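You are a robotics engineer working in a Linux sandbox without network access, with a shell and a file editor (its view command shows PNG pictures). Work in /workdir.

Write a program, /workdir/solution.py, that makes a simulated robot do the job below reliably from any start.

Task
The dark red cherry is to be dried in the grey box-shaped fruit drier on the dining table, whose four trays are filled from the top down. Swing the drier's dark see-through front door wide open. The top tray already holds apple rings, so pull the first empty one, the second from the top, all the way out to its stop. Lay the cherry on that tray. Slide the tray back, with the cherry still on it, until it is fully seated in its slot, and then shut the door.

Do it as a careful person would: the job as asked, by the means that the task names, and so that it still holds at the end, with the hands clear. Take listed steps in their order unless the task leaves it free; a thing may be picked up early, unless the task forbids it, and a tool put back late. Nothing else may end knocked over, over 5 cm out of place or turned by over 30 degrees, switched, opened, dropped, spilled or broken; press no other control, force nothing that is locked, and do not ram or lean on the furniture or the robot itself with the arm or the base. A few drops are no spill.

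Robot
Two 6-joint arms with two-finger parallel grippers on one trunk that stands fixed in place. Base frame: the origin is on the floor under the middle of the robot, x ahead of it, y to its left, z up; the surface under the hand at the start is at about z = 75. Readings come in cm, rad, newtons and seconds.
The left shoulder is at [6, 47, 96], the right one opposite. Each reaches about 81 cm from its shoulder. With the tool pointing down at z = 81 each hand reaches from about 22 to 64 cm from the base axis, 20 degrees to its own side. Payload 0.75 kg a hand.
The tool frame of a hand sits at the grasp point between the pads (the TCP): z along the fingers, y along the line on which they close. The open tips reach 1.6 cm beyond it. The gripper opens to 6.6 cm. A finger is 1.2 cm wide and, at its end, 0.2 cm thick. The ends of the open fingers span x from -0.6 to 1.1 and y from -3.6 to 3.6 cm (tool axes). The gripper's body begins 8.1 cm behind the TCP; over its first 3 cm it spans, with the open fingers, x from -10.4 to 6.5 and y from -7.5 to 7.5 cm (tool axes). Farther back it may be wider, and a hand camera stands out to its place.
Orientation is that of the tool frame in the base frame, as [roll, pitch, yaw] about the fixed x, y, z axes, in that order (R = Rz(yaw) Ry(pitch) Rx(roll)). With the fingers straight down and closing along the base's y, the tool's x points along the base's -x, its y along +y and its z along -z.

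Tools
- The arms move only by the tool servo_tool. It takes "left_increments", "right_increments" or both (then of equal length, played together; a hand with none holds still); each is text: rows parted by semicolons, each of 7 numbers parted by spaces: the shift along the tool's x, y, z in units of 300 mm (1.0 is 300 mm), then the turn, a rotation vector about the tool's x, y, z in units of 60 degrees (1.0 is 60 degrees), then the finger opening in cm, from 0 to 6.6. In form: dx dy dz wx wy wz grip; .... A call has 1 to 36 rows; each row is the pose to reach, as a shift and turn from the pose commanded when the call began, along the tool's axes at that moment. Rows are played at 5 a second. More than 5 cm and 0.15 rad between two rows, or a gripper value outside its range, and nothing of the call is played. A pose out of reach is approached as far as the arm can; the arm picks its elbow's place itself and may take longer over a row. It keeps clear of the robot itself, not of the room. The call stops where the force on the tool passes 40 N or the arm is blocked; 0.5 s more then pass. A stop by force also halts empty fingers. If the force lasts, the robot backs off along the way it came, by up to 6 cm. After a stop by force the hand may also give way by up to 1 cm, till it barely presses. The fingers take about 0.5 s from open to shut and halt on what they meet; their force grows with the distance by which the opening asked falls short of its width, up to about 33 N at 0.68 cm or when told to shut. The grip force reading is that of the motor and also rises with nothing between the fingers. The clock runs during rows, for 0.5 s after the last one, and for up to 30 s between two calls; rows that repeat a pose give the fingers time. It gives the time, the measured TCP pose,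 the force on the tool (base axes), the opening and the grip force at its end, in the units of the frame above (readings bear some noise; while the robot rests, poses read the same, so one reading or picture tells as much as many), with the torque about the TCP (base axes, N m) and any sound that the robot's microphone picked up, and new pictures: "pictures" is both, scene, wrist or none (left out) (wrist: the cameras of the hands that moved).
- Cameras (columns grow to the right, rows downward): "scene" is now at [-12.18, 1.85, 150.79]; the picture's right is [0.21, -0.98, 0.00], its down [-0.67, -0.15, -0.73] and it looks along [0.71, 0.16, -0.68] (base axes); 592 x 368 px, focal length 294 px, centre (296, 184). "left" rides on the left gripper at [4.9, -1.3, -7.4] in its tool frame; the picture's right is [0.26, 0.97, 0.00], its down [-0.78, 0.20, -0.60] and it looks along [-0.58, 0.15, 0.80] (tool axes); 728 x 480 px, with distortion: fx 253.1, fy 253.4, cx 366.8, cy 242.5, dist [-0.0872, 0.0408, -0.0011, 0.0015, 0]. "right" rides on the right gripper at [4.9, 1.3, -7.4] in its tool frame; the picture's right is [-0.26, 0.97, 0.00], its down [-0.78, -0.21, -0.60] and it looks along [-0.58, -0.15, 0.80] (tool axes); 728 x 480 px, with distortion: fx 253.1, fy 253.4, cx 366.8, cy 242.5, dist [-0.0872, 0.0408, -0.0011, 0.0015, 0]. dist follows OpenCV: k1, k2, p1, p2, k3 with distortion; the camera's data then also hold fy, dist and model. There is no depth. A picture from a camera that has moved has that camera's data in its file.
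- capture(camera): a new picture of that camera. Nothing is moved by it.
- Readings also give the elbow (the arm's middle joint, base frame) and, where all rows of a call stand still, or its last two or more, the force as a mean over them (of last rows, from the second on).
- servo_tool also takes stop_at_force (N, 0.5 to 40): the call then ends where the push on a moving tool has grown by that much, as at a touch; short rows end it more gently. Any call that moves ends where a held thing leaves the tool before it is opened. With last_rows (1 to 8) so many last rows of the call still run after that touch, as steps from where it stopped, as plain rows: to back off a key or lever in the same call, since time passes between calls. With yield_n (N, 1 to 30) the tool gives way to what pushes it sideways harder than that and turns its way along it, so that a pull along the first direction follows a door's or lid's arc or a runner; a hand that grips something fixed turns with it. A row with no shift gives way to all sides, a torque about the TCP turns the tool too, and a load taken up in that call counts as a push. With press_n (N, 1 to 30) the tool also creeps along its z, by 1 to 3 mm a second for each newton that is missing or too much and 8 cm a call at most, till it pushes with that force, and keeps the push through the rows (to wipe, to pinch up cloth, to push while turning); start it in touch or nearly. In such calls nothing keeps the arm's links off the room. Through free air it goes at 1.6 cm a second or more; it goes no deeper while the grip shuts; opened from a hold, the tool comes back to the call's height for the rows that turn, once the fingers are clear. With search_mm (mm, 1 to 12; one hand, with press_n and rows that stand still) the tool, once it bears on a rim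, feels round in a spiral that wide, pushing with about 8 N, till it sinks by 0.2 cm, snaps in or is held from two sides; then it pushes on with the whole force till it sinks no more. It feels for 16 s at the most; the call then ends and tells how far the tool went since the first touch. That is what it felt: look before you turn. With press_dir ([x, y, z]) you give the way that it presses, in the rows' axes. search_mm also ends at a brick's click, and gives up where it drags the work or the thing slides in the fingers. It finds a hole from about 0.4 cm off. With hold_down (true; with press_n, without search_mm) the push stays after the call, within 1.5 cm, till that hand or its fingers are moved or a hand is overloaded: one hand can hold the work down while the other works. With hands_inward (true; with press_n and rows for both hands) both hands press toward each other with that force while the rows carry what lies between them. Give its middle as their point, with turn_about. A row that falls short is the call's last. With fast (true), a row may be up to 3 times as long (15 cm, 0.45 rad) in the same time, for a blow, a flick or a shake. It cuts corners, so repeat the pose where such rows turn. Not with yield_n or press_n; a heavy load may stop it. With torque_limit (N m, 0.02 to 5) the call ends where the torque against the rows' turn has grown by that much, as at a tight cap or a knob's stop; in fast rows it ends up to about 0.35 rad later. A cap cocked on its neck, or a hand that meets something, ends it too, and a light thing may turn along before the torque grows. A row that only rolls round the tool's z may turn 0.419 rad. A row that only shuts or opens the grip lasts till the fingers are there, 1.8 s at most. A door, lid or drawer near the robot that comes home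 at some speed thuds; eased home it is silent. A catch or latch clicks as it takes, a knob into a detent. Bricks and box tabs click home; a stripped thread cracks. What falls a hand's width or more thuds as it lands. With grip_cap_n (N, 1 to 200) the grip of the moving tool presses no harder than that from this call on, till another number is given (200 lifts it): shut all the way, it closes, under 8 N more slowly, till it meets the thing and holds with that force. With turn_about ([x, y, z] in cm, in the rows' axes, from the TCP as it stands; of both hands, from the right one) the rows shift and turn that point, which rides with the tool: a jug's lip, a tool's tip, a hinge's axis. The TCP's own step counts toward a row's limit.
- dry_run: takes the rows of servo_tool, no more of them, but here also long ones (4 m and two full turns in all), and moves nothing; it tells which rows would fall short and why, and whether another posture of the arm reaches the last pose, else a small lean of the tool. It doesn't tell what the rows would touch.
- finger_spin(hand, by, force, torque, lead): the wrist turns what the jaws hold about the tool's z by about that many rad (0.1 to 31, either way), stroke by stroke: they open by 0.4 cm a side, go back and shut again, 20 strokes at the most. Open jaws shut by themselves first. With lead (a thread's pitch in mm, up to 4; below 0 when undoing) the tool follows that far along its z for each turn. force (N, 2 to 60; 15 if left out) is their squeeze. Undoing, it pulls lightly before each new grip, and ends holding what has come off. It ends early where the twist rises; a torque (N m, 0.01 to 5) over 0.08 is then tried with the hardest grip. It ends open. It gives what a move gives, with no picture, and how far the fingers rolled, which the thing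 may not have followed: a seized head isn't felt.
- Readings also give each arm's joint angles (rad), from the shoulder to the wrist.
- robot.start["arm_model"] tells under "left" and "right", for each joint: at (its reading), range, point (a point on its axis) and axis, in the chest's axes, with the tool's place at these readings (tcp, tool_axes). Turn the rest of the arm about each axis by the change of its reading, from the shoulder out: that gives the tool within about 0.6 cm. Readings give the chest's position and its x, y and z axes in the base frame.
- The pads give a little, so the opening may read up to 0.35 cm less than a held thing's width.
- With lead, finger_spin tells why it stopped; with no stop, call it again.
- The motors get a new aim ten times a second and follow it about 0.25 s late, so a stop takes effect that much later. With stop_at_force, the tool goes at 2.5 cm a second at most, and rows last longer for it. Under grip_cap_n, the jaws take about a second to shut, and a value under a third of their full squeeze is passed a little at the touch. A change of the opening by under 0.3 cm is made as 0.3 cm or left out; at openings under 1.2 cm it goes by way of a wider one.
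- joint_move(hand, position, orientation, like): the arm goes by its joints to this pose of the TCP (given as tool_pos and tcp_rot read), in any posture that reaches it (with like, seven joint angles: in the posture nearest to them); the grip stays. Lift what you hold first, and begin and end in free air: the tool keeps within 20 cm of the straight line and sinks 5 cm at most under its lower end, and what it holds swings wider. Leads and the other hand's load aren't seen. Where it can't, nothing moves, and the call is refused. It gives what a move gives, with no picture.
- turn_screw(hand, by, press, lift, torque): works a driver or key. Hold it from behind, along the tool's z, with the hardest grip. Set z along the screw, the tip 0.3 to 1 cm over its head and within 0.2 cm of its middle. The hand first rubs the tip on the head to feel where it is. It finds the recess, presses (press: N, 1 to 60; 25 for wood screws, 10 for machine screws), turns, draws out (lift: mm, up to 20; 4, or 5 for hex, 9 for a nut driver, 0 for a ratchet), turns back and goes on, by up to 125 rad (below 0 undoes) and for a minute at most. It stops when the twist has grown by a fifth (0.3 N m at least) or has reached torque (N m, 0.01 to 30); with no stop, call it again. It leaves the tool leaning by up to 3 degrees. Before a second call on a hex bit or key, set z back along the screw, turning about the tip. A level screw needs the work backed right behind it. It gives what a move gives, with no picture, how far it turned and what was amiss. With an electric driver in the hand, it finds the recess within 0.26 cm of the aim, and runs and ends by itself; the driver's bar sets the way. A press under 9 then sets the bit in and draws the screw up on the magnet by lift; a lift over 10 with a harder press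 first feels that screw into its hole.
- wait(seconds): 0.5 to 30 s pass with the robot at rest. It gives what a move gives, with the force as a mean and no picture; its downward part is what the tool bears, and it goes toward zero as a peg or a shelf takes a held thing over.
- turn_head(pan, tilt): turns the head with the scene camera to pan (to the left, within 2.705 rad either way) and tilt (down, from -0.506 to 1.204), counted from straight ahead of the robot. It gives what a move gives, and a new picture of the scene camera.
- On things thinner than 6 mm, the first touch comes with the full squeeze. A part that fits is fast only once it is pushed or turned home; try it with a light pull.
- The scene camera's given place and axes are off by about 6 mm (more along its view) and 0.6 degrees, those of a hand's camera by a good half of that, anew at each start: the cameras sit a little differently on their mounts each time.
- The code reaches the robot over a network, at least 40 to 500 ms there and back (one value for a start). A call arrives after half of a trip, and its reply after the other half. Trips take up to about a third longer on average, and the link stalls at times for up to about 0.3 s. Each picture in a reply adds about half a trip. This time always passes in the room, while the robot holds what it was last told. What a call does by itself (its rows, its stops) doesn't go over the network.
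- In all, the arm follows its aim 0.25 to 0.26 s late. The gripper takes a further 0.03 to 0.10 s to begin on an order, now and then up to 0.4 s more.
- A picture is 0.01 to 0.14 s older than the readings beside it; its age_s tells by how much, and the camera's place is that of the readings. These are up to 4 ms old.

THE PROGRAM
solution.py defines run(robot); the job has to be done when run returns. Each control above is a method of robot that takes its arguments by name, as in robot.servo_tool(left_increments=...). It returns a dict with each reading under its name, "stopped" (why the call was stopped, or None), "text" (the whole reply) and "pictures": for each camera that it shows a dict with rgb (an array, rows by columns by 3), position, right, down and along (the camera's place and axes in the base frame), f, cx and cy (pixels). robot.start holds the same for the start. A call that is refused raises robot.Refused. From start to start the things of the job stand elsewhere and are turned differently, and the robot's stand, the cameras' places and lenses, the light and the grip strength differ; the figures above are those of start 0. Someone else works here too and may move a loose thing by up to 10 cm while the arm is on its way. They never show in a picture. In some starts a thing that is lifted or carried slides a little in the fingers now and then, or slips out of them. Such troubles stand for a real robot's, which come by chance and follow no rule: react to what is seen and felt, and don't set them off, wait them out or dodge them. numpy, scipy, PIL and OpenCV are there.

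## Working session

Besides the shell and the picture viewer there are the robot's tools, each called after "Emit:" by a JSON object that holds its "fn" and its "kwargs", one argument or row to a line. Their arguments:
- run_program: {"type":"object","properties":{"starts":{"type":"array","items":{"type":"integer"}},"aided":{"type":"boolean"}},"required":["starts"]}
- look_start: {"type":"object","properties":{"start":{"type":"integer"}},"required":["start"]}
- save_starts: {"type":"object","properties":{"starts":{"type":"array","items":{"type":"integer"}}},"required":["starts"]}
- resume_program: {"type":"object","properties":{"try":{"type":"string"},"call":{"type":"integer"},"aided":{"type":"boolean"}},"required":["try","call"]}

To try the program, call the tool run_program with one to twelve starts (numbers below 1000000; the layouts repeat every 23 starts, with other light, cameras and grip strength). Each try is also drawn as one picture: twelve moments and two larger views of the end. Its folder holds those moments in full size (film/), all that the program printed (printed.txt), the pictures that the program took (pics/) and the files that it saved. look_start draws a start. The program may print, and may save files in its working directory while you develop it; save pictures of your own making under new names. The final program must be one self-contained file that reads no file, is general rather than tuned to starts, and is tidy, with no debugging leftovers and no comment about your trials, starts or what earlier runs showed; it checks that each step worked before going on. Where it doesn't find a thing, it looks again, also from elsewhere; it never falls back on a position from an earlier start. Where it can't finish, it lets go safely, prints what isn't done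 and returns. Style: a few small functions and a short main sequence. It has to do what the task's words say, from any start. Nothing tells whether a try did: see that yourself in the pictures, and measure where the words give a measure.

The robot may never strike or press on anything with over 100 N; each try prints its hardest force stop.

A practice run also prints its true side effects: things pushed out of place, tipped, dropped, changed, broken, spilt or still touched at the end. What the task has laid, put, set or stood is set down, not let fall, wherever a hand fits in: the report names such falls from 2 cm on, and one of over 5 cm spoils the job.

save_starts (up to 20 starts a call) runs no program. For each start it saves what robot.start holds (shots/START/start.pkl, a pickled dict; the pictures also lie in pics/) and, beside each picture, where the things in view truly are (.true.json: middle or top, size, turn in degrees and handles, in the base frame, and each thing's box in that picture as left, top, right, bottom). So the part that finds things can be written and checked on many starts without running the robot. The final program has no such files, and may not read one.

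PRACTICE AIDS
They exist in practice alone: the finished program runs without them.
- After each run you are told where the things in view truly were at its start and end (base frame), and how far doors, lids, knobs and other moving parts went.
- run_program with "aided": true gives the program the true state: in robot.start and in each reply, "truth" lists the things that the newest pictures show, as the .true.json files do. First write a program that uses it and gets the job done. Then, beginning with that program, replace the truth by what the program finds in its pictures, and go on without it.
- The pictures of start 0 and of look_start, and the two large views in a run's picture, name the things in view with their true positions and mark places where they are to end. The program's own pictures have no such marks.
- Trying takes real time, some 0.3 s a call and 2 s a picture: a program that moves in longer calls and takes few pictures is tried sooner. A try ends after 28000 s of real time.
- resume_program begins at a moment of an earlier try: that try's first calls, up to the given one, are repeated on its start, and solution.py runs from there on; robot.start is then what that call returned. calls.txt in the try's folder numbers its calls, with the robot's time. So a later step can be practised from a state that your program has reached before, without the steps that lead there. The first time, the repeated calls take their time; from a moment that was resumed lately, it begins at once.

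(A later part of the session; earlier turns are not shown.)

View /workdir/dev/m0.png

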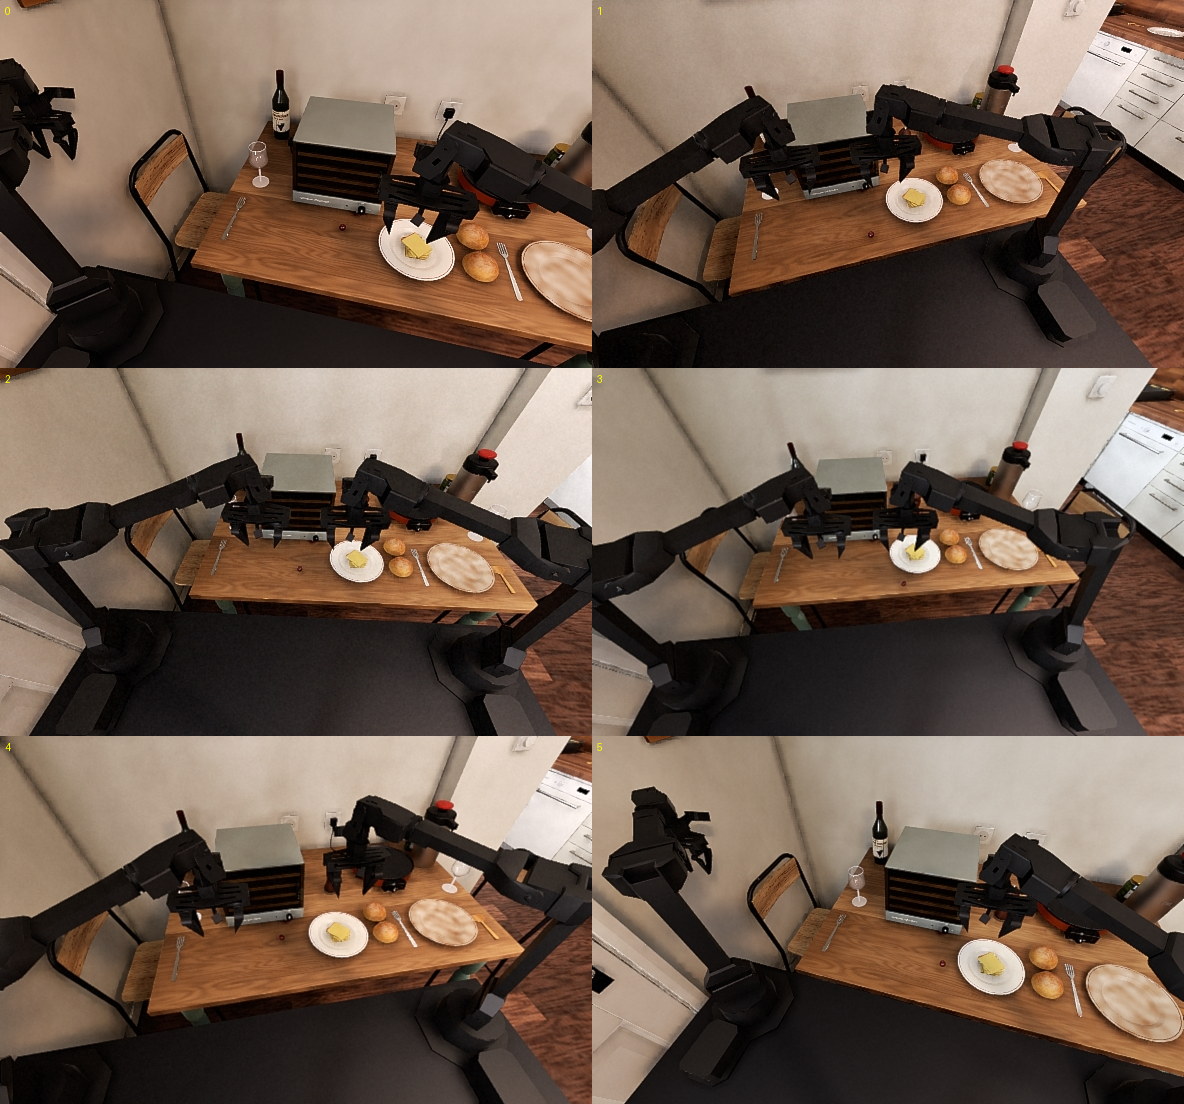

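View /workdir/dev/m1.png

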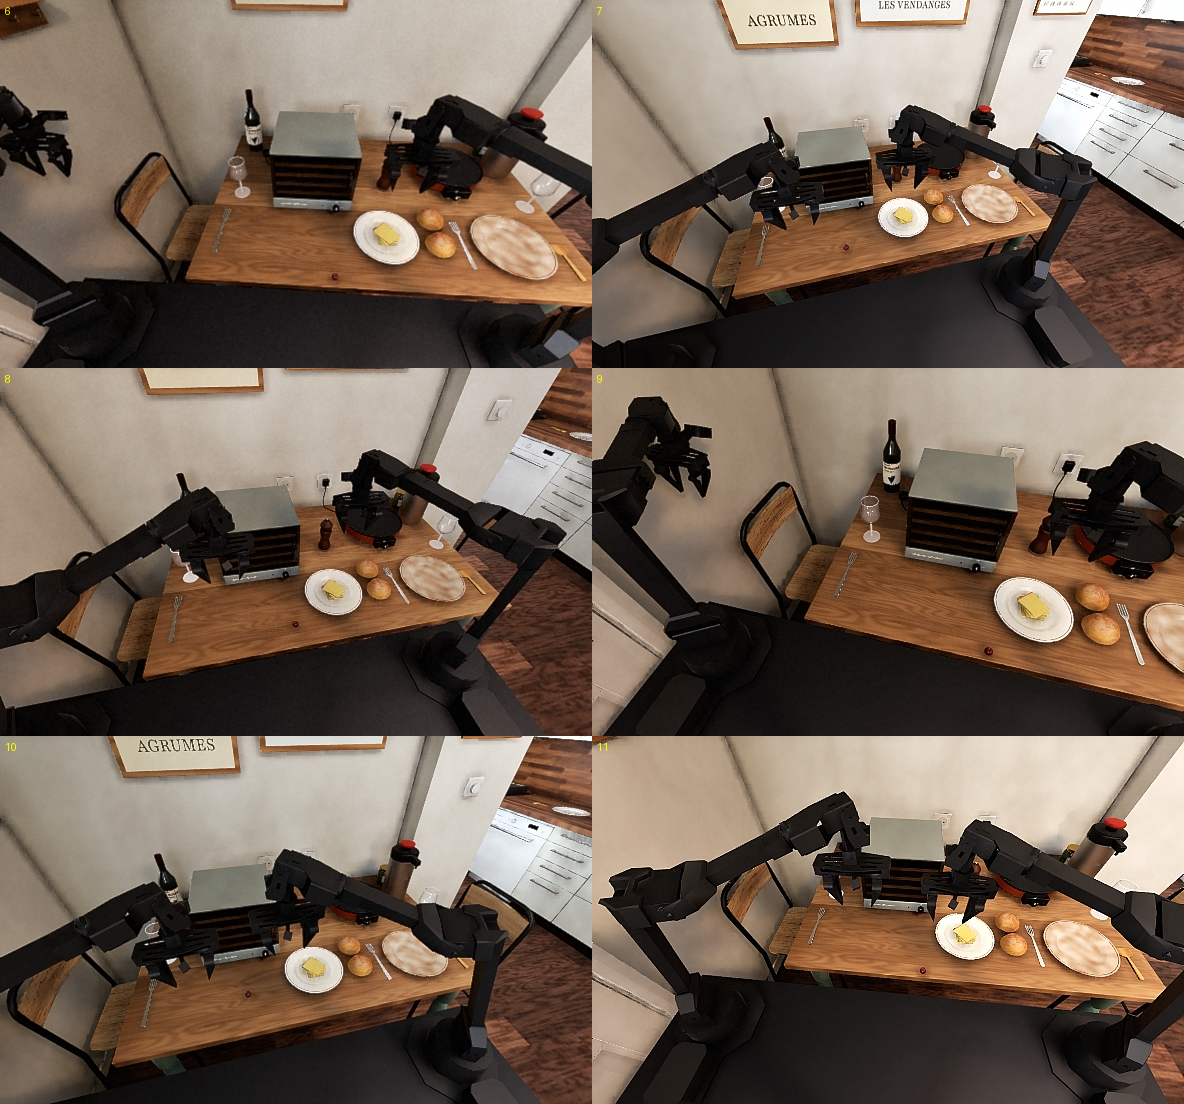

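View /workdir/dev/m2.png

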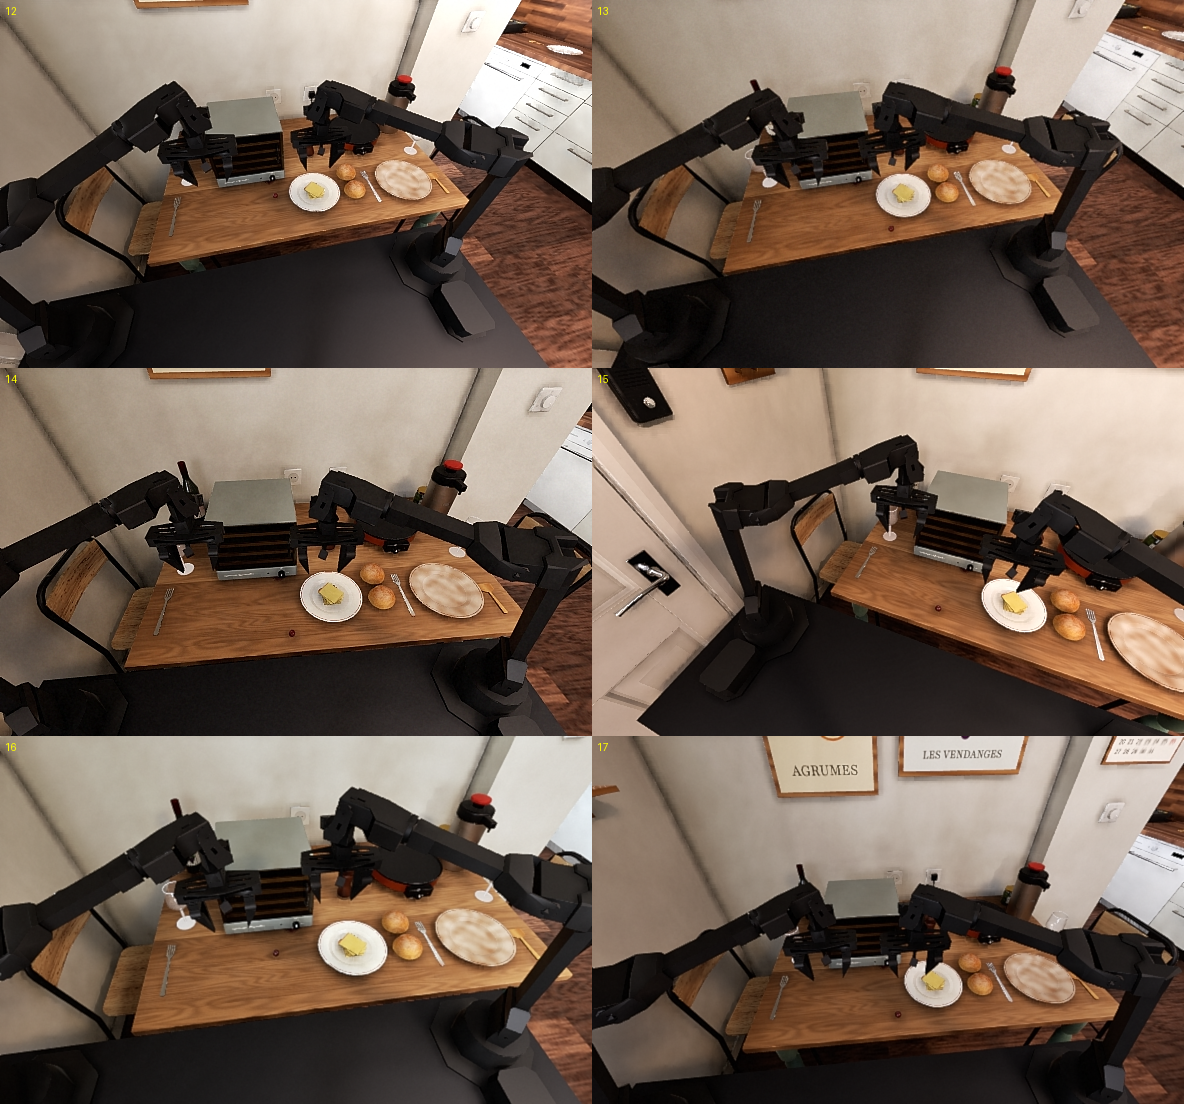

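View /workdir/dev/m3.png

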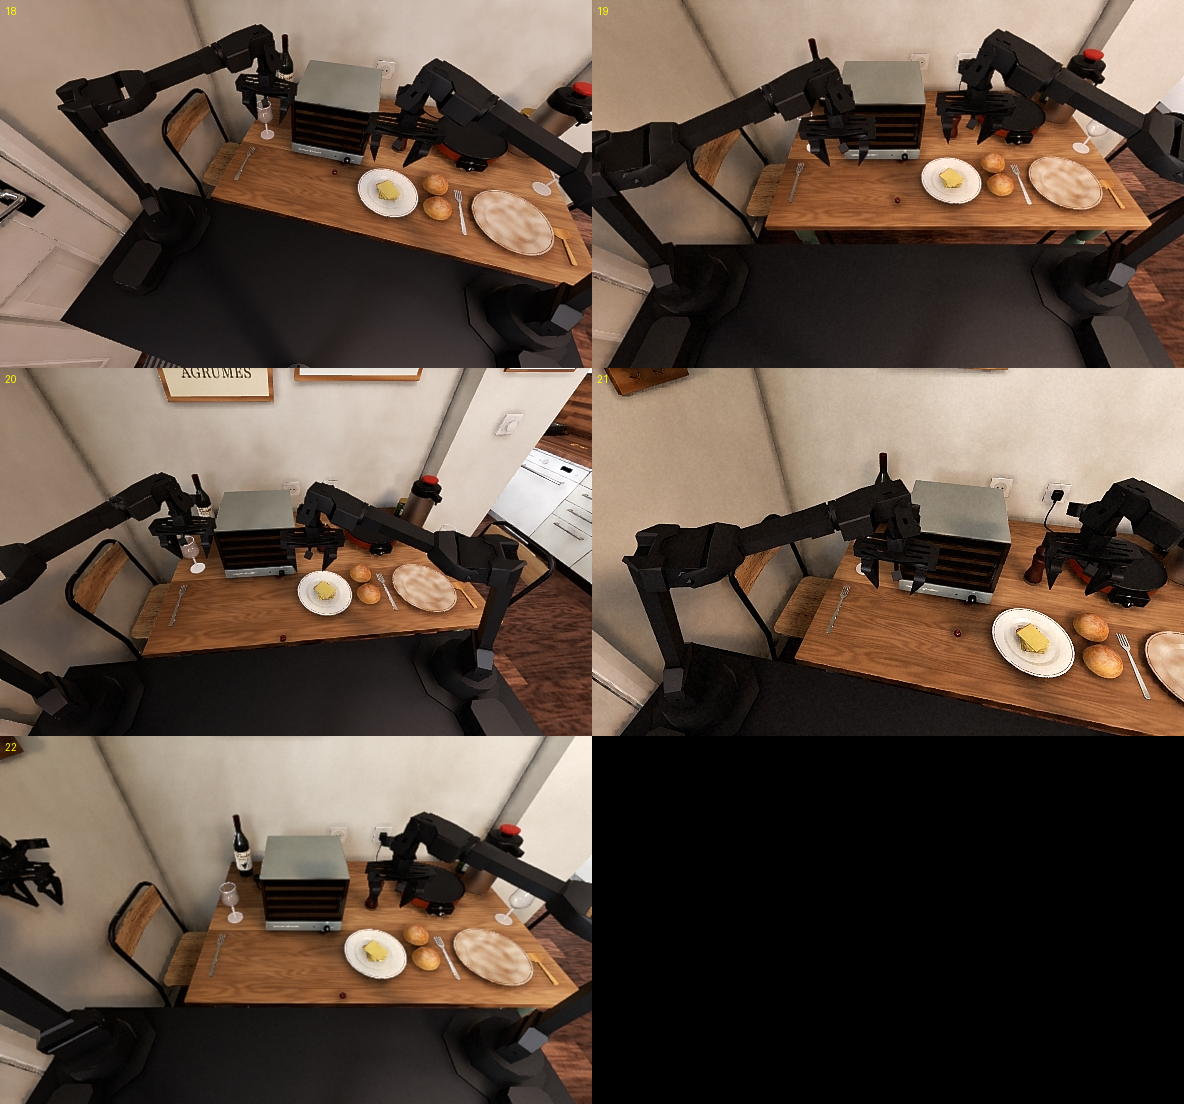

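```bash
cd /workdir; python3 -c "
from PIL import Image
import numpy as np
a=Image.open('shots/9/pics/000_scene.png').crop((280,60,460,230)).resize((1080,1020),Image.LANCZOS)
a=np.array(a)/255.; Image.fromarray((a**0.55*255).astype('uint8')).save('dev/a.png')
M=Image.new('RGB',(728*2,480*2))
for j,(i,c) in enumerate([(1,'left'),(18,'right'),(14,'right'),(16,'left')]):
    a=np.array(Image.open(f'shots/{i}/pics/000_{c}.png'))/255.
    M.paste(Image.fromarray((a**0.6*255).astype('uint8')),(728*(j%2),480*(j//2)))
M.save('dev/b.png')
"; python3 -c "
import json
for t in json.load(open('/workdir/shots/18/pics/000_left.true.json'))['things']+json.load(open('/workdir/shots/18/pics/000_scene.true.json'))['things']: print(t)"
```

```text
{'name': 'fruit drier door', 'centre': [53.3, 7.8, 91.2], 'handles': [[50.7, -4.0, 91.5]], 'moves': 'turns', 'axis': [0.0, 0.0, -1.0], 'pivot': [53.1, 22.9, 85.0], 'now': 0.2, 'shut_open': [0.0, 110.0], 'box': [-54, 206, 322, 339]}
{'name': 'cherry', 'centre': [46.3, 2.8, 76.0], 'size': [2.2, 2.2, 2.0], 'yaw': -143.0, 'tilt': 0, 'foot_top_z': [75.0, 77.0], 'box': [192, 127, 210, 144]}
{'name': 'raclette cheese slice', 'centre': [42.0, -18.0, 77.7], 'size': [6.0, 7.0, 0.6], 'yaw': -48.0, 'tilt': 0, 'foot_top_z': [77.4, 78.0], 'box': [-236, -101, 35, 90]}
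{'name': 'raclette cheese slice', 'centre': [42.0, -18.0, 77.1], 'size': [6.0, 7.0, 0.6], 'yaw': -62.0, 'tilt': 0, 'foot_top_z': [76.8, 77.4], 'box': [-223, -88, 43, 87]}
{'name': 'raclette cheese slice', 'centre': [42.0, -18.0, 76.5], 'size': [6.0, 7.0, 0.6], 'yaw': -76.0, 'tilt': 0, 'foot_top_z': [76.2, 76.8], 'box': [-198, -72, 46, 82]}
{'name': 'raclette cheese slice', 'centre': [42.0, -18.0, 75.9], 'size': [6.0, 7.0, 0.6], 'yaw': -90.0, 'tilt': 0, 'foot_top_z': [75.6, 76.2], 'box': [-42, -16, 47, 87]}
{'name': 'cheese plate', 'centre': [42.0, -18.0, 75.9], 'size': [22.0, 22.0, 1.8], 'yaw': -90.0, 'tilt': 0, 'foot_top_z': [75.0, 76.8], 'box': [-845, -563, 116, 146]}
{'name': 'wine glass', 'centre': [61.0, 37.0, 83.2], 'size': [6.9, 6.9, 16.5], 'yaw': -90.0, 'tilt': 0, 'foot_top_z': [75.0, 91.5], 'box': [371, 237, 415, 327]}
{'name': 'fork', 'centre': [42.0, 40.5, 75.1], 'size': [2.4, 19.0, 0.3], 'yaw': -90.0, 'tilt': 0, 'foot_top_z': [75.0, 75.3], 'box': [414, 107, 475, 217]}
{'name': 'fruit drier heat dial', 'centre': [51.9, -1.0, 78.2], 'handles': [[51.8, -1.0, 78.2]], 'moves': 'turns', 'axis': [1.0, 0.0, 0.0], 'pivot': [53.0, -1.0, 78.2], 'now': 0.0, 'shut_open': [0.0, 200.0], 'box': [161, 160, 182, 167]}
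{'name': 'bread roll', 'centre': [39.0, -35.5, 77.3], 'corners': [[42.6, -38.1, 76.8], [41.6, -31.8, 76.7], [35.4, -33.1, 76.2], [36.5, -39.3, 76.6]], 'top_z': 80.4, 'box': [-1755, -945, -570, -175]}
{'name': 'fruit drier', 'centre': [68.0, 8.0, 88.1], 'size': [30.0, 30.0, 26.2], 'yaw': -90.0, 'tilt': 0, 'foot_top_z': [75.0, 101.2], 'box': [-80, 155, 326, 451]}
{'name': 'fruit drier door', 'centre': [53.3, 7.8, 91.2], 'handles': [[50.7, -4.0, 91.5]], 'moves': 'turns', 'axis': [0.0, 0.0, -1.0], 'pivot': [53.1, 22.9, 85.0], 'now': 0.2, 'shut_open': [0.0, 110.0], 'box': [291, 101, 371, 156]}
{'name': 'cherry', 'centre': [46.3, 2.8, 76.0], 'size': [2.2, 2.2, 2.0], 'yaw': -143.0, 'tilt': 0, 'foot_top_z': [75.0, 77.0]}
{'name': 'raclette cheese slice', 'centre': [42.0, -18.0, 77.7], 'size': [6.0, 7.0, 0.6], 'yaw': -48.0, 'tilt': 0, 'foot_top_z': [77.4, 78.0], 'box': [376, 179, 401, 200]}
{'name': 'raclette cheese slice', 'centre': [42.0, -18.0, 77.1], 'size': [6.0, 7.0, 0.6], 'yaw': -62.0, 'tilt': 0, 'foot_top_z': [76.8, 77.4], 'box': [376, 181, 399, 200]}
{'name': 'raclette cheese slice', 'centre': [42.0, -18.0, 76.5], 'size': [6.0, 7.0, 0.6], 'yaw': -76.0, 'tilt': 0, 'foot_top_z': [76.2, 76.8]}
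{'name': 'raclette cheese slice', 'centre': [42.0, -18.0, 75.9], 'size': [6.0, 7.0, 0.6], 'yaw': -90.0, 'tilt': 0, 'foot_top_z': [75.6, 76.2]}
{'name': 'cheese plate', 'centre': [42.0, -18.0, 75.9], 'size': [22.0, 22.0, 1.8], 'yaw': -90.0, 'tilt': 0, 'foot_top_z': [75.0, 76.8], 'box': [358, 169, 418, 217]}
{'name': 'wine glass', 'centre': [61.0, 37.0, 83.2], 'size': [6.9, 6.9, 16.5], 'yaw': -90.0, 'tilt': 0, 'foot_top_z': [75.0, 91.5], 'box': [257, 101, 274, 140]}
{'name': 'fork', 'centre': [42.0, 40.5, 75.1], 'size': [2.4, 19.0, 0.3], 'yaw': -90.0, 'tilt': 0, 'foot_top_z': [75.0, 75.3], 'box': [234, 147, 255, 181]}
{'name': 'fruit drier heat dial', 'centre': [51.9, -1.0, 78.2], 'handles': [[51.8, -1.0, 78.2]], 'moves': 'turns', 'axis': [1.0, 0.0, 0.0], 'pivot': [53.0, -1.0, 78.2], 'now': 0.0, 'shut_open': [0.0, 200.0], 'box': [344, 157, 351, 164]}
{'name': 'bread roll', 'centre': [39.0, -35.5, 77.3], 'corners': [[42.6, -38.1, 76.8], [41.6, -31.8, 76.7], [35.4, -33.1, 76.2], [36.5, -39.3, 76.6]], 'top_z': 80.4, 'box': [423, 196, 452, 220]}
{'name': 'fruit drier', 'centre': [68.0, 8.0, 88.1], 'size': [30.0, 30.0, 26.2], 'yaw': -90.0, 'tilt': 0, 'foot_top_z': [75.0, 101.2], 'box': [292, 60, 383, 165]}
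```

View /workdir/dev/a.png

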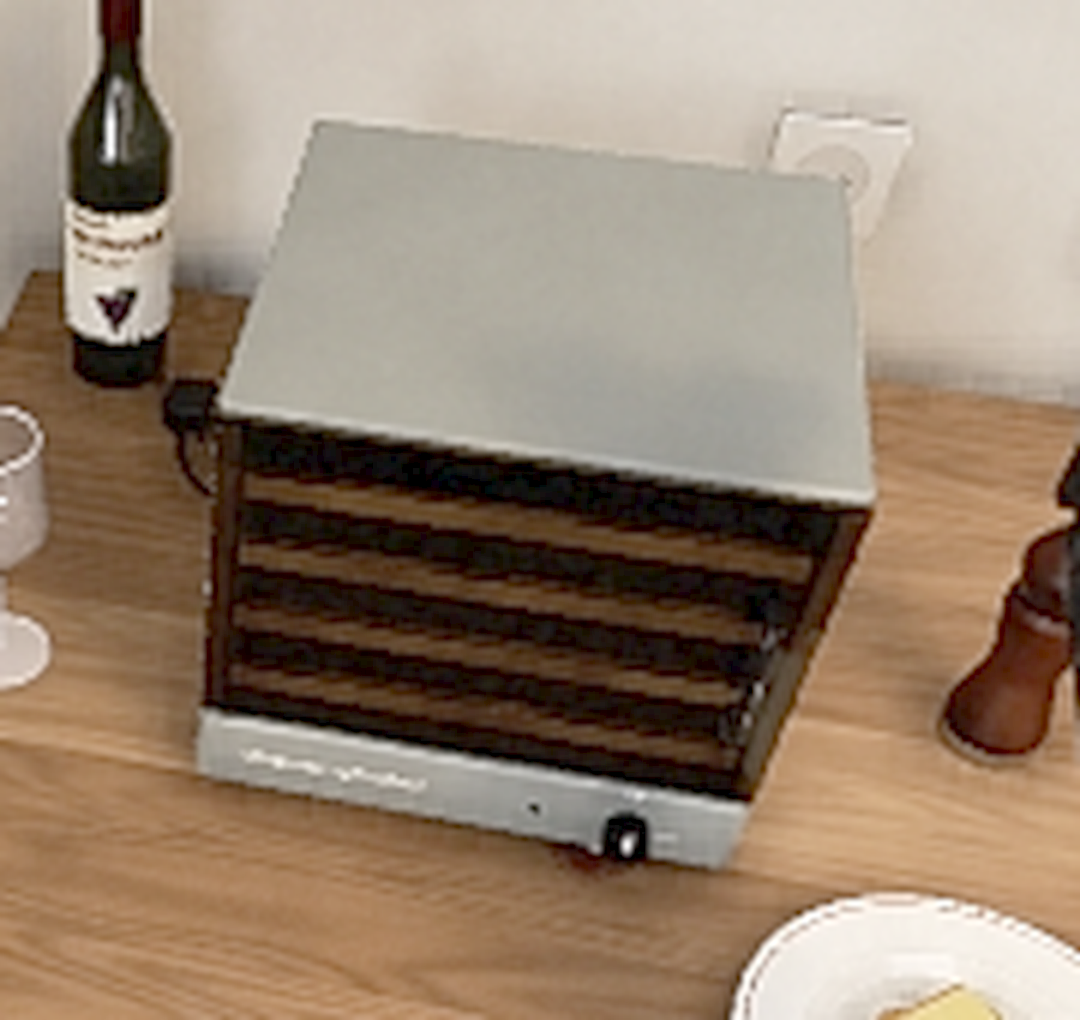

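View /workdir/dev/b.png

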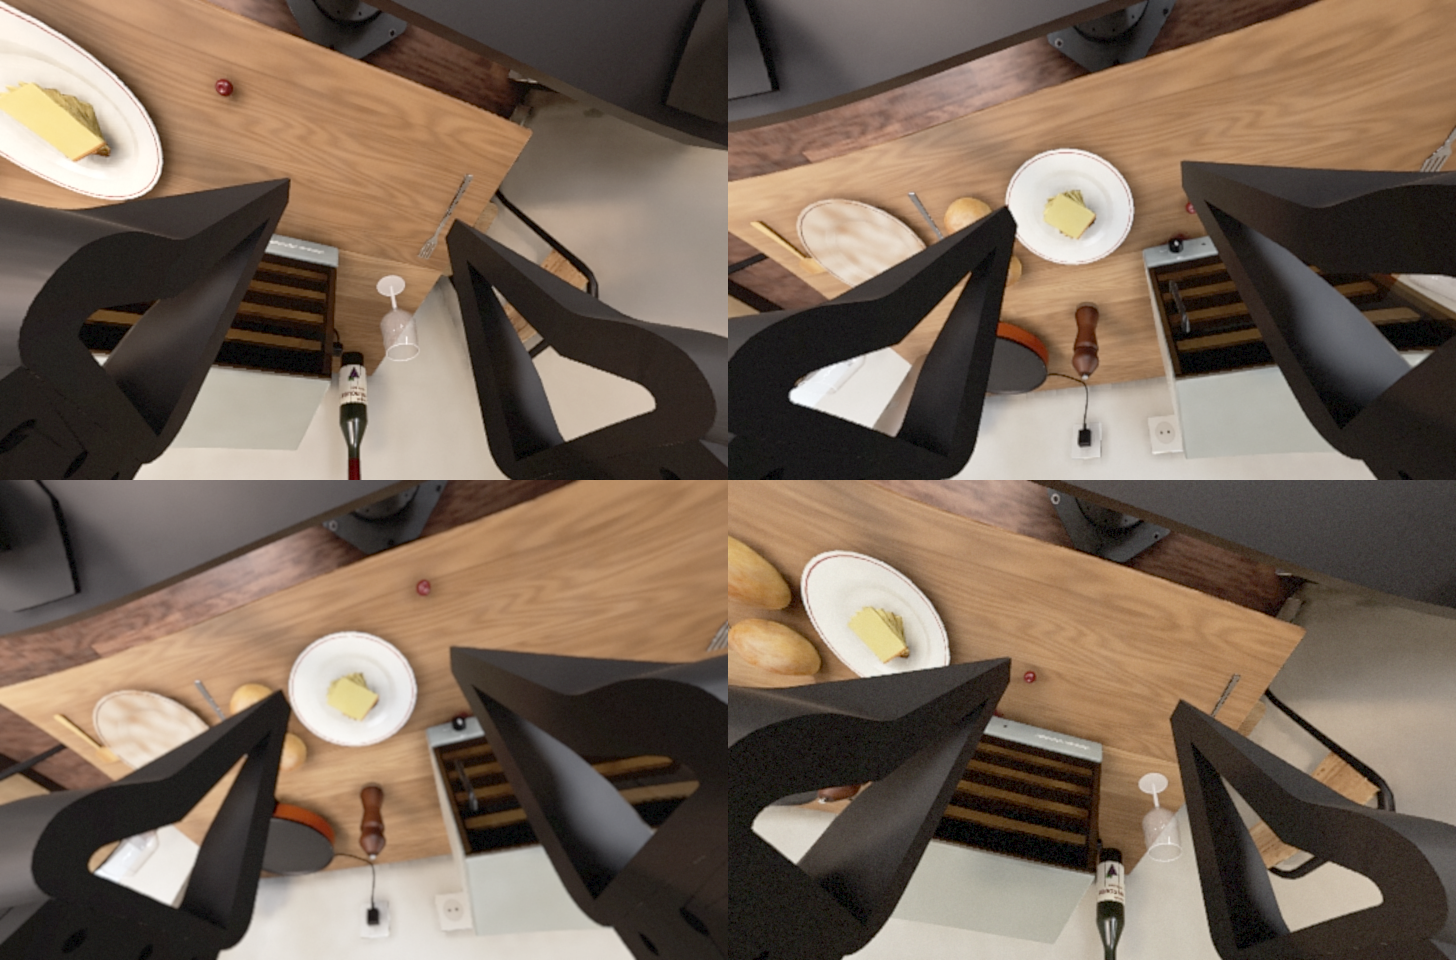

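```bash
cd /workdir; cat > dev/base0.py <<'E'
import numpy as np, pickle, cv2
from scipy.spatial.transform import Rotation as Rot
np.set_printoptions(precision=2, suppress=True, linewidth=160)

def aim(az, dip, roll=0.0):
    """tool rotation: fingers point at azimuth az, dip below level; roll 0: closing level, camera below"""
    a,d,r=np.radians([az,dip,roll])
    z=np.array([np.cos(a)*np.cos(d),np.sin(a)*np.cos(d),-np.sin(d)])
    y=np.array([-np.sin(a),np.cos(a),0]); x=np.cross(y,z)
    return np.column_stack([x,y,z])@Rot.from_rotvec([0,0,r]).as_matrix()

class Kin:
    def __init__(s,m,chest):
        s.q0=np.array(m['at']); s.lim=np.array(m['range']); s.pt=np.array(m['point'])+chest
        s.ax=np.array(m['axis']); s.tcp=np.array(m['tcp'])+chest; s.R=np.array(m['tool_axes']).T
        s.R=Rot.from_matrix(s.R).as_matrix()
    def chain(s,q):
        R=np.eye(3); t=np.zeros(3); pts=[]; axs=[]
        for i in range(7):
            p=R@s.pt[i]+t; a=R@s.ax[i]; pts.append(p); axs.append(a)
            Q=Rot.from_rotvec(a*(q[i]-s.q0[i])).as_matrix()
            R=Q@R; t=Q@(t-p)+p
        return R@s.tcp+t, R@s.R, np.array(pts), np.array(axs)
    def ik(s,p,R,q):
        q=np.array(q,float)
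        for k in range(80):
            pp,RR,pts,axs=s.chain(q)
            e=np.r_[p-pp,20*Rot.from_matrix(R@RR.T).as_rotvec()]
            if np.linalg.norm(e)<0.01: break
            J=np.r_[np.cross(axs,pp-pts).T,20*axs.T]
            d=J.T@np.linalg.solve(J@J.T+np.eye(6)*1.0,e)
            q=np.clip(q+d*min(1,0.3/np.abs(d).max()),s.lim[:,0],s.lim[:,1])
        return q,np.linalg.norm(e)

LOG=[]
class Arm:
    def __init__(s,robot,side,st):
        s.r=robot; s.side=side; s.st=st; s.grip=st['last'][side+'_finger_gap']; s.grip=min(s.grip,6.6)
    def g(s,k): return np.array(s.st['last'][s.side+'_'+k])
    @property
    def pos(s): return s.g('tool_pos')
    @property
    def rot(s): return Rot.from_euler('xyz',s.g('tcp_rot')).as_matrix()
    def note(s,r,tag=''):
        s.st['last']={**s.st['last'],**r}; LOG.append((tag,r))
        print(f"[{len(LOG)}] {tag} t={r.get('time')} {s.side} p={s.pos} q={s.g('joint angles')} F={s.g('ft_force')} gap={s.g('finger_gap')} gf={s.g('grasp_force')} stop={r.get('stopped')}")
        for t in r.get('truth',[]) or []:
            if 'moves' in t and 'dial' not in t['name']: print('      ',t['name'],t['now'],t.get('handles'))
        return r
    def path(s,poses,grip=None,step=2.0,turn=0.1,tag='',hold=0,**kw):
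        if grip is not None: s.grip=grip
        p0,R0=s.pos,s.rot; rows=[]; pa,Ra=p0,R0
        for p,R in poses:
            R=Ra if R is None else R; p=np.array(p,float)
            w=Rot.from_matrix(Ra.T@R).as_rotvec()
            n=max(1,int(np.ceil(max(np.linalg.norm(p-pa)/step,np.linalg.norm(w)/turn))))
            for k in range(1,n+1):
                pk=pa+(p-pa)*k/n; Rk=Ra@Rot.from_rotvec(w*k/n).as_matrix()
                rows.append(np.r_[R0.T@(pk-p0)/30,Rot.from_matrix(R0.T@Rk).as_rotvec()/np.radians(60),s.grip])
            pa,Ra=p,R
        rows+=[rows[-1]]*hold
        txt='; '.join(' '.join(f'{v:.5f}' for v in r) for r in rows)
        r=s.note(s.r.servo_tool(**{s.side+'_increments':txt},**kw),tag)
        print('      err',s.pos-pa,np.degrees(Rot.from_matrix(s.rot@Ra.T).as_rotvec()))
        return r
    def go(s,p,R=None,**kw): return s.path([(p,R)],**kw)
    def jmove(s,p,R,like=None,tag='jm'):
        kw={} if like is None else dict(like=[float(v) for v in like])
        r=s.note(s.r.joint_move(hand=s.side,position=[float(v) for v in p],orientation=[float(v) for v in Rot.from_matrix(R).as_euler('xyz')],**kw),tag)
        print('      err',s.pos-p,np.degrees(Rot.from_matrix(s.rot@R.T).as_rotvec()))
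        return r
    def cap(s,cam=None):
        r=s.r.capture(camera=cam or s.side); LOG.append(('cap',r))
        for t in r.get('truth',[]) or []:
            if 'moves' in t and 'dial' not in t['name']: print('      ',{k:v for k,v in t.items() if k!='box'})
        return r
def dump(): pickle.dump(LOG,open('log.pkl','wb'))
def truth(r,name):
    return next((t for t in r['truth'] if t['name']==name),None)
E
cat > dev/k1.py <<'E'
import sys; sys.path.insert(0,'dev')
from base0 import *
s=pickle.load(open('shots/2/start.pkl','rb'))
K={h:Kin(s['arm_model'][h],np.array(s['chest position'])) for h in('left','right')}
for h in K:
    print(h,K[h].chain(np.array([0,0,0,np.pi/2,0,0,0])))
def t(h,p,az,dip,roll=0):
    out=[]
    for q4,q5 in[(0,1),(0,-1),(1.5,1),(-1.5,1),(1.5,-1),(-1.5,-1)]:
        q=K[h].q0.copy(); q[4]=q4;q[5]=q5;q[6]=0
        q,e=K[h].ik(np.array(p,float),aim(az,dip,roll),q)
        if e<.1 and not any(np.abs(q-o).max()<.05 for o in out): out.append(q)
    print(h,p,az,dip,roll,*out)
for p in [(50.7,-14,91.5),(55.7,-9,91.5),(60.7,-4,91.5),(55.7,-14,91.5)]:
    for az in (0,20):
        for dip in (0,30,45): t('right',p,az,dip)
    for az in (-30,-45):
        for dip in (0,30): t('left',p,az,dip)
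E
python3 dev/k1.py
cat > dev/e1.py <<'E'
def run(robot):
    st={'last':dict(robot.start)}
    R=Arm(robot,'right',st); L=Arm(robot,'left',st)
    print(robot.start['truth'])
    d=truth(robot.start,'fruit drier door'); h=np.array(d['handles'][0])
    try:
        Rr=aim(10,30)
        r=R.go(h-14*Rr[:,2],Rr,pictures='both',step=3); print(r['text'])
        r=R.go(h-14*Rr[:,2],Rr)
        r=R.go(h-6*Rr[:,2],Rr,pictures='wrist')
        r=R.go(h-6*Rr[:,2]+[0,8,0],aim(10,15),pictures='both')
        r=R.go(h-6*Rr[:,2]+[0,8,0],grip=0,pictures='wrist',hold=3)
        r=R.go(h+[-8,-8,2],aim(40,30),grip=6.6,pictures='both')
        print(robot.turn_head(pan=0.0,tilt=0.65)['text'])
    finally: dump()
E
cat dev/base0.py dev/e1.py > solution.py
```

```text
left (array([ 61.91,  46.99, 126.  ]), array([[ 0.,  0.,  1.],
       [-0.,  1., -0.],
       [-1., -0.,  0.]]), array([[  5.99,  47.  ,  91.19],
       [  5.99,  47.  ,  95.99],
       [  5.99,  47.  ,  95.99],
       [ 11.94,  47.  , 125.99],
       [ 31.95,  47.  , 125.98],
       [ 41.94,  47.  , 125.98],
       [ 52.41,  47.  , 125.99]]), array([[ 0.,  0., -1.],
       [ 0.,  1.,  0.],
       [ 0.,  0.,  0.],
       [ 0.,  1.,  0.],
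       [-1.,  0.,  0.],
       [ 0.,  1., -0.],
       [-1.,  0.,  0.]]))
right (array([ 61.92, -47.  , 126.  ]), array([[ 0.,  0.,  1.],
       [ 0.,  1., -0.],
       [-1.,  0.,  0.]]), array([[  5.99, -47.  ,  91.18],
       [  5.99, -47.  ,  95.99],
       [  5.99, -47.  ,  95.99],
       [ 11.94, -46.99, 125.99],
       [ 31.94, -47.  , 125.99],
       [ 41.94, -47.01, 125.99],
       [ 52.41, -47.  , 125.99]]), array([[ 0.,  0.,  1.],
       [ 0.,  1.,  0.],
       [ 0.,  0.,  0.],
       [ 0.,  1.,  0.],
       [ 1., -0.,  0.],
       [-0.,  1.,  0.],
       [ 1., -0.,  0.]]))
right (50.7, -14, 91.5) 0 0 0 [ 0.93  0.68  0.    1.83 -2.11  1.21  2.61] [ 0.93  0.68  0.    1.83  1.03 -1.21 -0.53]
right (50.7, -14, 91.5) 0 30 0 [ 0.88  0.48  0.    1.75 -1.48  0.73  2.  ] [ 0.88  0.48  0.    1.75  1.66 -0.73 -1.15]
right (50.7, -14, 91.5) 0 45 0 [ 0.82  0.46  0.    1.61 -0.93  0.7   1.45] [ 0.82  0.46  0.    1.61  2.21 -0.7  -1.69]
right (50.7, -14, 91.5) 20 0 0 [ 0.79  0.6   0.    2.02 -2.64  1.1   2.9 ] [ 0.79  0.6   0.    2.02  0.5  -1.1  -0.24]
right (50.7, -14, 91.5) 20 30 0 [ 0.76  0.39  0.    1.91 -1.99  0.39  2.24] [ 0.76  0.39  0.    1.91  1.15 -0.39 -0.9 ]
right (50.7, -14, 91.5) 20 45 0 [ 0.73  0.39  0.    1.75 -0.81  0.37  1.05] [ 0.73  0.39  0.    1.75  2.33 -0.37 -2.09]
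left (50.7, -14, 91.5) -30 0 0 [ 1.08  1.17  0.    0.77 -2.1   0.65  2.2 ] [ 1.08  1.17  0.    0.77  1.04 -0.65 -0.94]
left (50.7, -14, 91.5) -30 30 0 [ 1.05  1.22  0.    0.33 -0.7   0.75  0.84] [ 1.05  1.22  0.    0.33  2.44 -0.75 -2.3 ]
left (50.7, -14, 91.5) -45 0 0 [ 0.99  1.07  0.    0.97  0.44 -0.51 -0.39] [ 0.99  1.07  0.    0.97 -2.71  0.51  2.75]
left (50.7, -14, 91.5) -45 30 0 [ 0.98  1.04  0.    0.67 -0.43  0.42  0.5 ] [ 0.98  1.04  0.    0.67  2.71 -0.42 -2.65]
right (55.7, -9, 91.5) 0 0 0 [ 0.91  0.83  0.    1.48 -2.06  1.1   2.43] [ 0.91  0.83  0.    1.48  1.08 -1.1  -0.71]
right (55.7, -9, 91.5) 0 30 0 [ 0.86  0.68  0.    1.38 -1.31  0.75  1.75] [ 0.86  0.68  0.    1.38  1.83 -0.75 -1.39]
right (55.7, -9, 91.5) 0 45 0 [ 0.82  0.69  0.    1.21 -0.79  0.81  1.25] [ 0.82  0.69  0.    1.21  2.35 -0.81 -1.89]
right (55.7, -9, 91.5) 20 0 0 [ 0.79  0.73  0.    1.71 -2.59  0.94  2.79] [ 0.79  0.73  0.    1.71  0.55 -0.94 -0.35]
right (55.7, -9, 91.5) 20 30 0 [ 0.76  0.57  0.    1.58 -1.62  0.36  1.84] [ 0.76  0.57  0.    1.58  1.52 -0.36 -1.3 ]
right (55.7, -9, 91.5) 20 45 0 [ 0.74  0.59  0.    1.38 -0.6   0.49  0.83] [ 0.74  0.59  0.    1.38  2.54 -0.49 -2.32]
left (55.7, -9, 91.5) -30 0 0 [ 0.96  1.09  0.    0.94 -2.33  0.62  2.43] [ 0.96  1.09  0.    0.94  0.81 -0.62 -0.71]
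left (55.7, -9, 91.5) -30 30 0 [ 0.94  1.05  0.    0.66 -0.73  0.55  0.87] [ 0.94  1.05  0.    0.66  2.41 -0.55 -2.27]
left (55.7, -9, 91.5) -45 0 0 [ 0.87  1.03  0.    1.05  0.16 -0.52 -0.14] [ 0.87  1.03  0.    1.05 -2.98  0.52  3.  ]
left (55.7, -9, 91.5) -45 30 0 [ 0.86  0.98  0.    0.79 -0.21  0.33  0.24] [ 0.86  0.98  0.    0.79  2.93 -0.33 -2.9 ]
right (60.7, -4, 91.5) 0 0 0 [ 0.89  1.05  0.    1.02 -1.94  0.99  2.18] [ 0.89  1.05  0.    1.03  1.2  -0.99 -0.96]
right (60.7, -4, 91.5) 0 30 0 [ 0.85  0.95  0.    0.86 -1.08  0.84  1.42] [ 0.85  0.95  0.    0.86  2.06 -0.84 -1.73]
right (60.7, -4, 91.5) 0 45 0 [ 0.81  1.07  0.    0.49 -0.62  1.07  0.97] [ 0.81  1.07  0.    0.49  2.52 -1.07 -2.17]
right (60.7, -4, 91.5) 20 0 0 [ 0.79  0.9   0.    1.33 -2.49  0.77  2.64] [ 0.79  0.9   0.    1.32  0.66 -0.77 -0.5 ]
right (60.7, -4, 91.5) 20 30 0 [ 0.77  0.8   0.    1.16 -1.12  0.4   1.31] [ 0.77  0.8   0.    1.16  2.02 -0.4  -1.83]
right (60.7, -4, 91.5) 20 45 0 [ 0.74  0.87  0.    0.87 -0.43  0.7   0.63] [ 0.74  0.87  0.    0.87  2.71 -0.7  -2.51]
left (60.7, -4, 91.5) -30 0 0 [ 0.83  1.06  0.    1.    0.6  -0.57 -0.52] [ 0.83  1.06  0.    1.   -2.55  0.57  2.62]
left (60.7, -4, 91.5) -30 30 0 [ 0.82  1.01  0.    0.74 -0.63  0.44  0.73] [ 0.82  1.01  0.    0.74  2.51 -0.44 -2.41]
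left (60.7, -4, 91.5) -45 0 0 [ 0.74  1.03  0.    1.06 -0.1  -0.52  0.08] [ 0.74  1.03  0.    1.06  3.04  0.52 -3.05]
left (60.7, -4, 91.5) -45 30 0 [ 0.74  0.98  0.    0.81  0.13  0.31 -0.15]
right (55.7, -14, 91.5) 0 0 0 [ 0.84  0.74  0.    1.68 -2.17  1.11  2.56] [ 0.84  0.74  0.    1.68  0.98 -1.11 -0.58]
right (55.7, -14, 91.5) 0 30 0 [ 0.79  0.57  0.    1.58 -1.44  0.67  1.87] [ 0.79  0.57  0.    1.58  1.71 -0.67 -1.27]
right (55.7, -14, 91.5) 0 45 0 [ 0.75  0.57  0.    1.43 -0.84  0.7   1.29] [ 0.75  0.57  0.    1.43  2.3  -0.7  -1.86]
right (55.7, -14, 91.5) 20 0 0 [ 0.7   0.66  0.    1.86  0.42 -1.   -0.24] [ 0.7   0.66  0.    1.86 -2.72  1.    2.9 ]
right (55.7, -14, 91.5) 20 30 0 [ 0.68  0.48  0.    1.74 -1.92  0.3   2.1 ] [ 0.68  0.48  0.    1.74  1.23 -0.3  -1.04]
right (55.7, -14, 91.5) 20 45 0 [ 0.66  0.5   0.    1.56 -0.6   0.39  0.79] [ 0.66  0.5   0.    1.56  2.54 -0.39 -2.36]
left (55.7, -14, 91.5) -30 0 0
left (55.7, -14, 91.5) -30 30 0
left (55.7, -14, 91.5) -45 0 0
left (55.7, -14, 91.5) -45 30 0
```

Emit:
{"fn": "run_program", "kwargs": {
  "starts": [0],
  "aided": true
}}

```text
start 0: the program ran to its end; ended at 12 s after 7 calls; force stops 0; side effects: none; picture: runs/003_start0/film.png
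truly, at the start (base frame, cm): fruit drier door middle [58.3, 2.8, 91.2], turned to 0.2 degrees (shut 0.0, open 110.0); cherry middle [50.1, -0.6, 76.0], turned 108.0 degrees; raclette cheese slice middle [47.0, -23.0, 77.7], turned -48.0 degrees; raclette cheese slice middle [47.0, -23.0, 77.1], turned -62.0 degrees; raclette cheese slice middle [47.0, -23.0, 76.5], turned -76.0 degrees; raclette cheese slice middle [47.0, -23.0, 75.9], turned -90.0 degrees; cheese plate middle [47.0, -23.0, 75.9], turned -90.0 degrees; fruit drier heat dial middle [57.0, -6.0, 78.2], turned to 0.0 degrees (shut 0.0, open 200.0)
truly, at the end (base frame, cm): fruit drier door middle [58.3, 2.8, 91.2], turned to 0.2 degrees (shut 0.0, open 110.0); cherry middle [50.1, -0.6, 76.0], turned 108.0 degrees; raclette cheese slice middle [47.0, -23.0, 77.7], turned -48.0 degrees; raclette cheese slice middle [47.0, -23.0, 77.1], turned -62.0 degrees; raclette cheese slice middle [47.0, -23.0, 76.5], turned -76.0 degrees; raclette cheese slice middle [47.0, -23.0, 75.9], turned -90.0 degrees; cheese plate middle [47.0, -23.0, 75.9], turned -90.0 degrees; fruit drier heat dial middle [57.0, -6.0, 78.2], turned to 0.0 degrees (shut 0.0, open 200.0); pepper mill head middle [73.0, -27.0, 88.3], turned to -0.0 degrees (shut 0.0, open 360.0); bread roll middle [44.0, -40.5, 77.3]; bread roll middle [55.0, -40.5, 77.3]; pepper mill middle [73.0, -27.0, 80.6], turned -90.0 degrees; fruit drier middle [73.0, 3.0, 88.1], turned -90.0 degrees; fork middle [46.0, -49.5, 75.1], turned -90.0 degrees; crpe maker heat dial middle [65.9, -53.5, 77.7], turned to 0.0 degrees (shut 0.0, open 220.0)
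truly, parts that move: fruit drier door turns from 0 (shut) to 110 (open) degrees: 0.2 at the start, 0.2 to 0.2 on the way, 0.2 at the end; fruit drier heat dial turns from 0 (shut) to 200 (open) degrees: 0 at the start, 0 to 0 on the way, 0 at the end; pepper mill head turns from 0 (shut) to 360 (open) degrees: -0 at the start, -0 to -0 on the way, -0 at the end; crpe maker heat dial turns from 0 (shut) to 220 (open) degrees: 0 at the start, 0 to 0 on the way, 0 at the end
2, -0.37]
right_finger_gap: 6.59
right_grasp_force: 0.0
right_joint angles: [1.011, 0.236, 0.0, 1.841, -1.342, 0.723, 1.785]
right_elbow: [12.81, -36.21, 123.81]
right joints allow a turn about the tool's z of: [1.222, -4.712]
chest position: [0.0, 0.01, 95.99]
chest axes: [[1.0, 0.0, 0.0], [0.0, 1.0, 0.0], [0.0, 0.0, 1.0]]
head pan, tilt: [0.215, 0.75]
[2]  t=3.8 right p=[ 43.68 -11.17  98.54] q=[ 1.01  0.24  0.    1.86 -1.36  0.71  1.8 ] F=[0.9 4.4 6. ] gap=6.59 gf=0.0 stop=None
       fruit drier door 0.2 [[55.7, -9.0, 91.5]]
       pepper mill head -0.0 [[73.0, -27.0, 88.5]]
      err [-0.08 -0.06  0.04] [0.01 0.01 0.25]
[3]  t=5.4 right p=[ 50.17 -10.2   93.75] q=[ 0.89  0.45  0.    1.7  -1.44  0.61  1.82] F=[-11.1 -12.    2.1] gap=6.59 gf=0.2 stop=None
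       fruit drier door 0.2 [[55.7, -9.0, 91.5]]
       pepper mill head -0.0 [[73.0, -27.0, 88.5]]
      err [-0.41 -0.3  -0.75] [-0.71  0.7   0.07]
[4]  t=7.1 right p=[50.84 -2.08 94.34] q=[ 1.01  0.68  0.    1.45 -1.73  0.81  2.08] F=[ -8.7 -16.    3.8] gap=6.59 gf=0.1 stop=None
       fruit drier door 0.2 [[55.7, -9.0, 91.5]]
       pepper mill head -0.0 [[73.0, -27.0, 88.5]]
      err [ 0.26 -0.18 -0.16] [-0.23  0.37  0.05]
[5]  t=8.6 right p=[50.69 -1.83 94.49] q=[ 1.02  0.69  0.    1.44 -1.74  0.82  2.09] F=[ -7.  -13.2   3.1] gap=0.0 gf=25.7 stop=None
       fruit drier door 0.2 [[55.7, -9.0, 91.5]]
       pepper mill head -0.0 [[73.0, -27.0, 88.5]]
      err [ 0.11  0.07 -0.01] [ 0.25 -0.54 -0.08]
[6]  t=10.9 right p=[ 48.12 -14.9   92.67] q=[ 0.66  0.28  0.    2.06 -3.07  0.26  3.06] F=[10.5 11.5 -6.7] gap=6.57 gf=0.0 stop=None
       fruit drier door 0.2 [[55.7, -9.0, 91.5]]
       pepper mill head -0.0 [[73.0, -27.0, 88.5]]
      err [ 0.42  2.1  -0.83] [-0.43 -1.54 -2.7 ]
time: 12.2
left_tool_pos: [32.77, 71.75, 106.67]
left_tcp_rot: [-3.115, -0.03, -3.14]
left_ft_force: [1.1, 0.5, 0.1]
left_ft_torque: [-0.07, 0.08, -0.02]
left_finger_gap: 6.59
left_grasp_force: 0.3
left_joint angles: [-0.745, 0.044, 0.0, 1.496, -0.002, 1.641, -0.745]
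left_elbow: [11.31, 51.88, 125.7]
right_tool_pos: [48.09, -14.93, 92.64]
right_tcp_rot: [-3.089, 1.061, -2.445]
right_ft_force: [9.5, 10.1, -8.0]
right_ft_torque: [0.14, -0.37, 0.02]
right_finger_gap: 6.57
right_grasp_force: 0.0
right_joint angles: [0.658, 0.276, 0.0, 2.063, -3.074, 0.26, 3.056]
right_elbow: [17.0, -38.52, 123.19]
chest position: [0.0, 0.01, 95.99]
chest axes: [[1.0, 0.0, 0.0], [0.0, 1.0, 0.0], [0.0, 0.0, 1.0]]
head pan, tilt: [0.002, 0.651]
```

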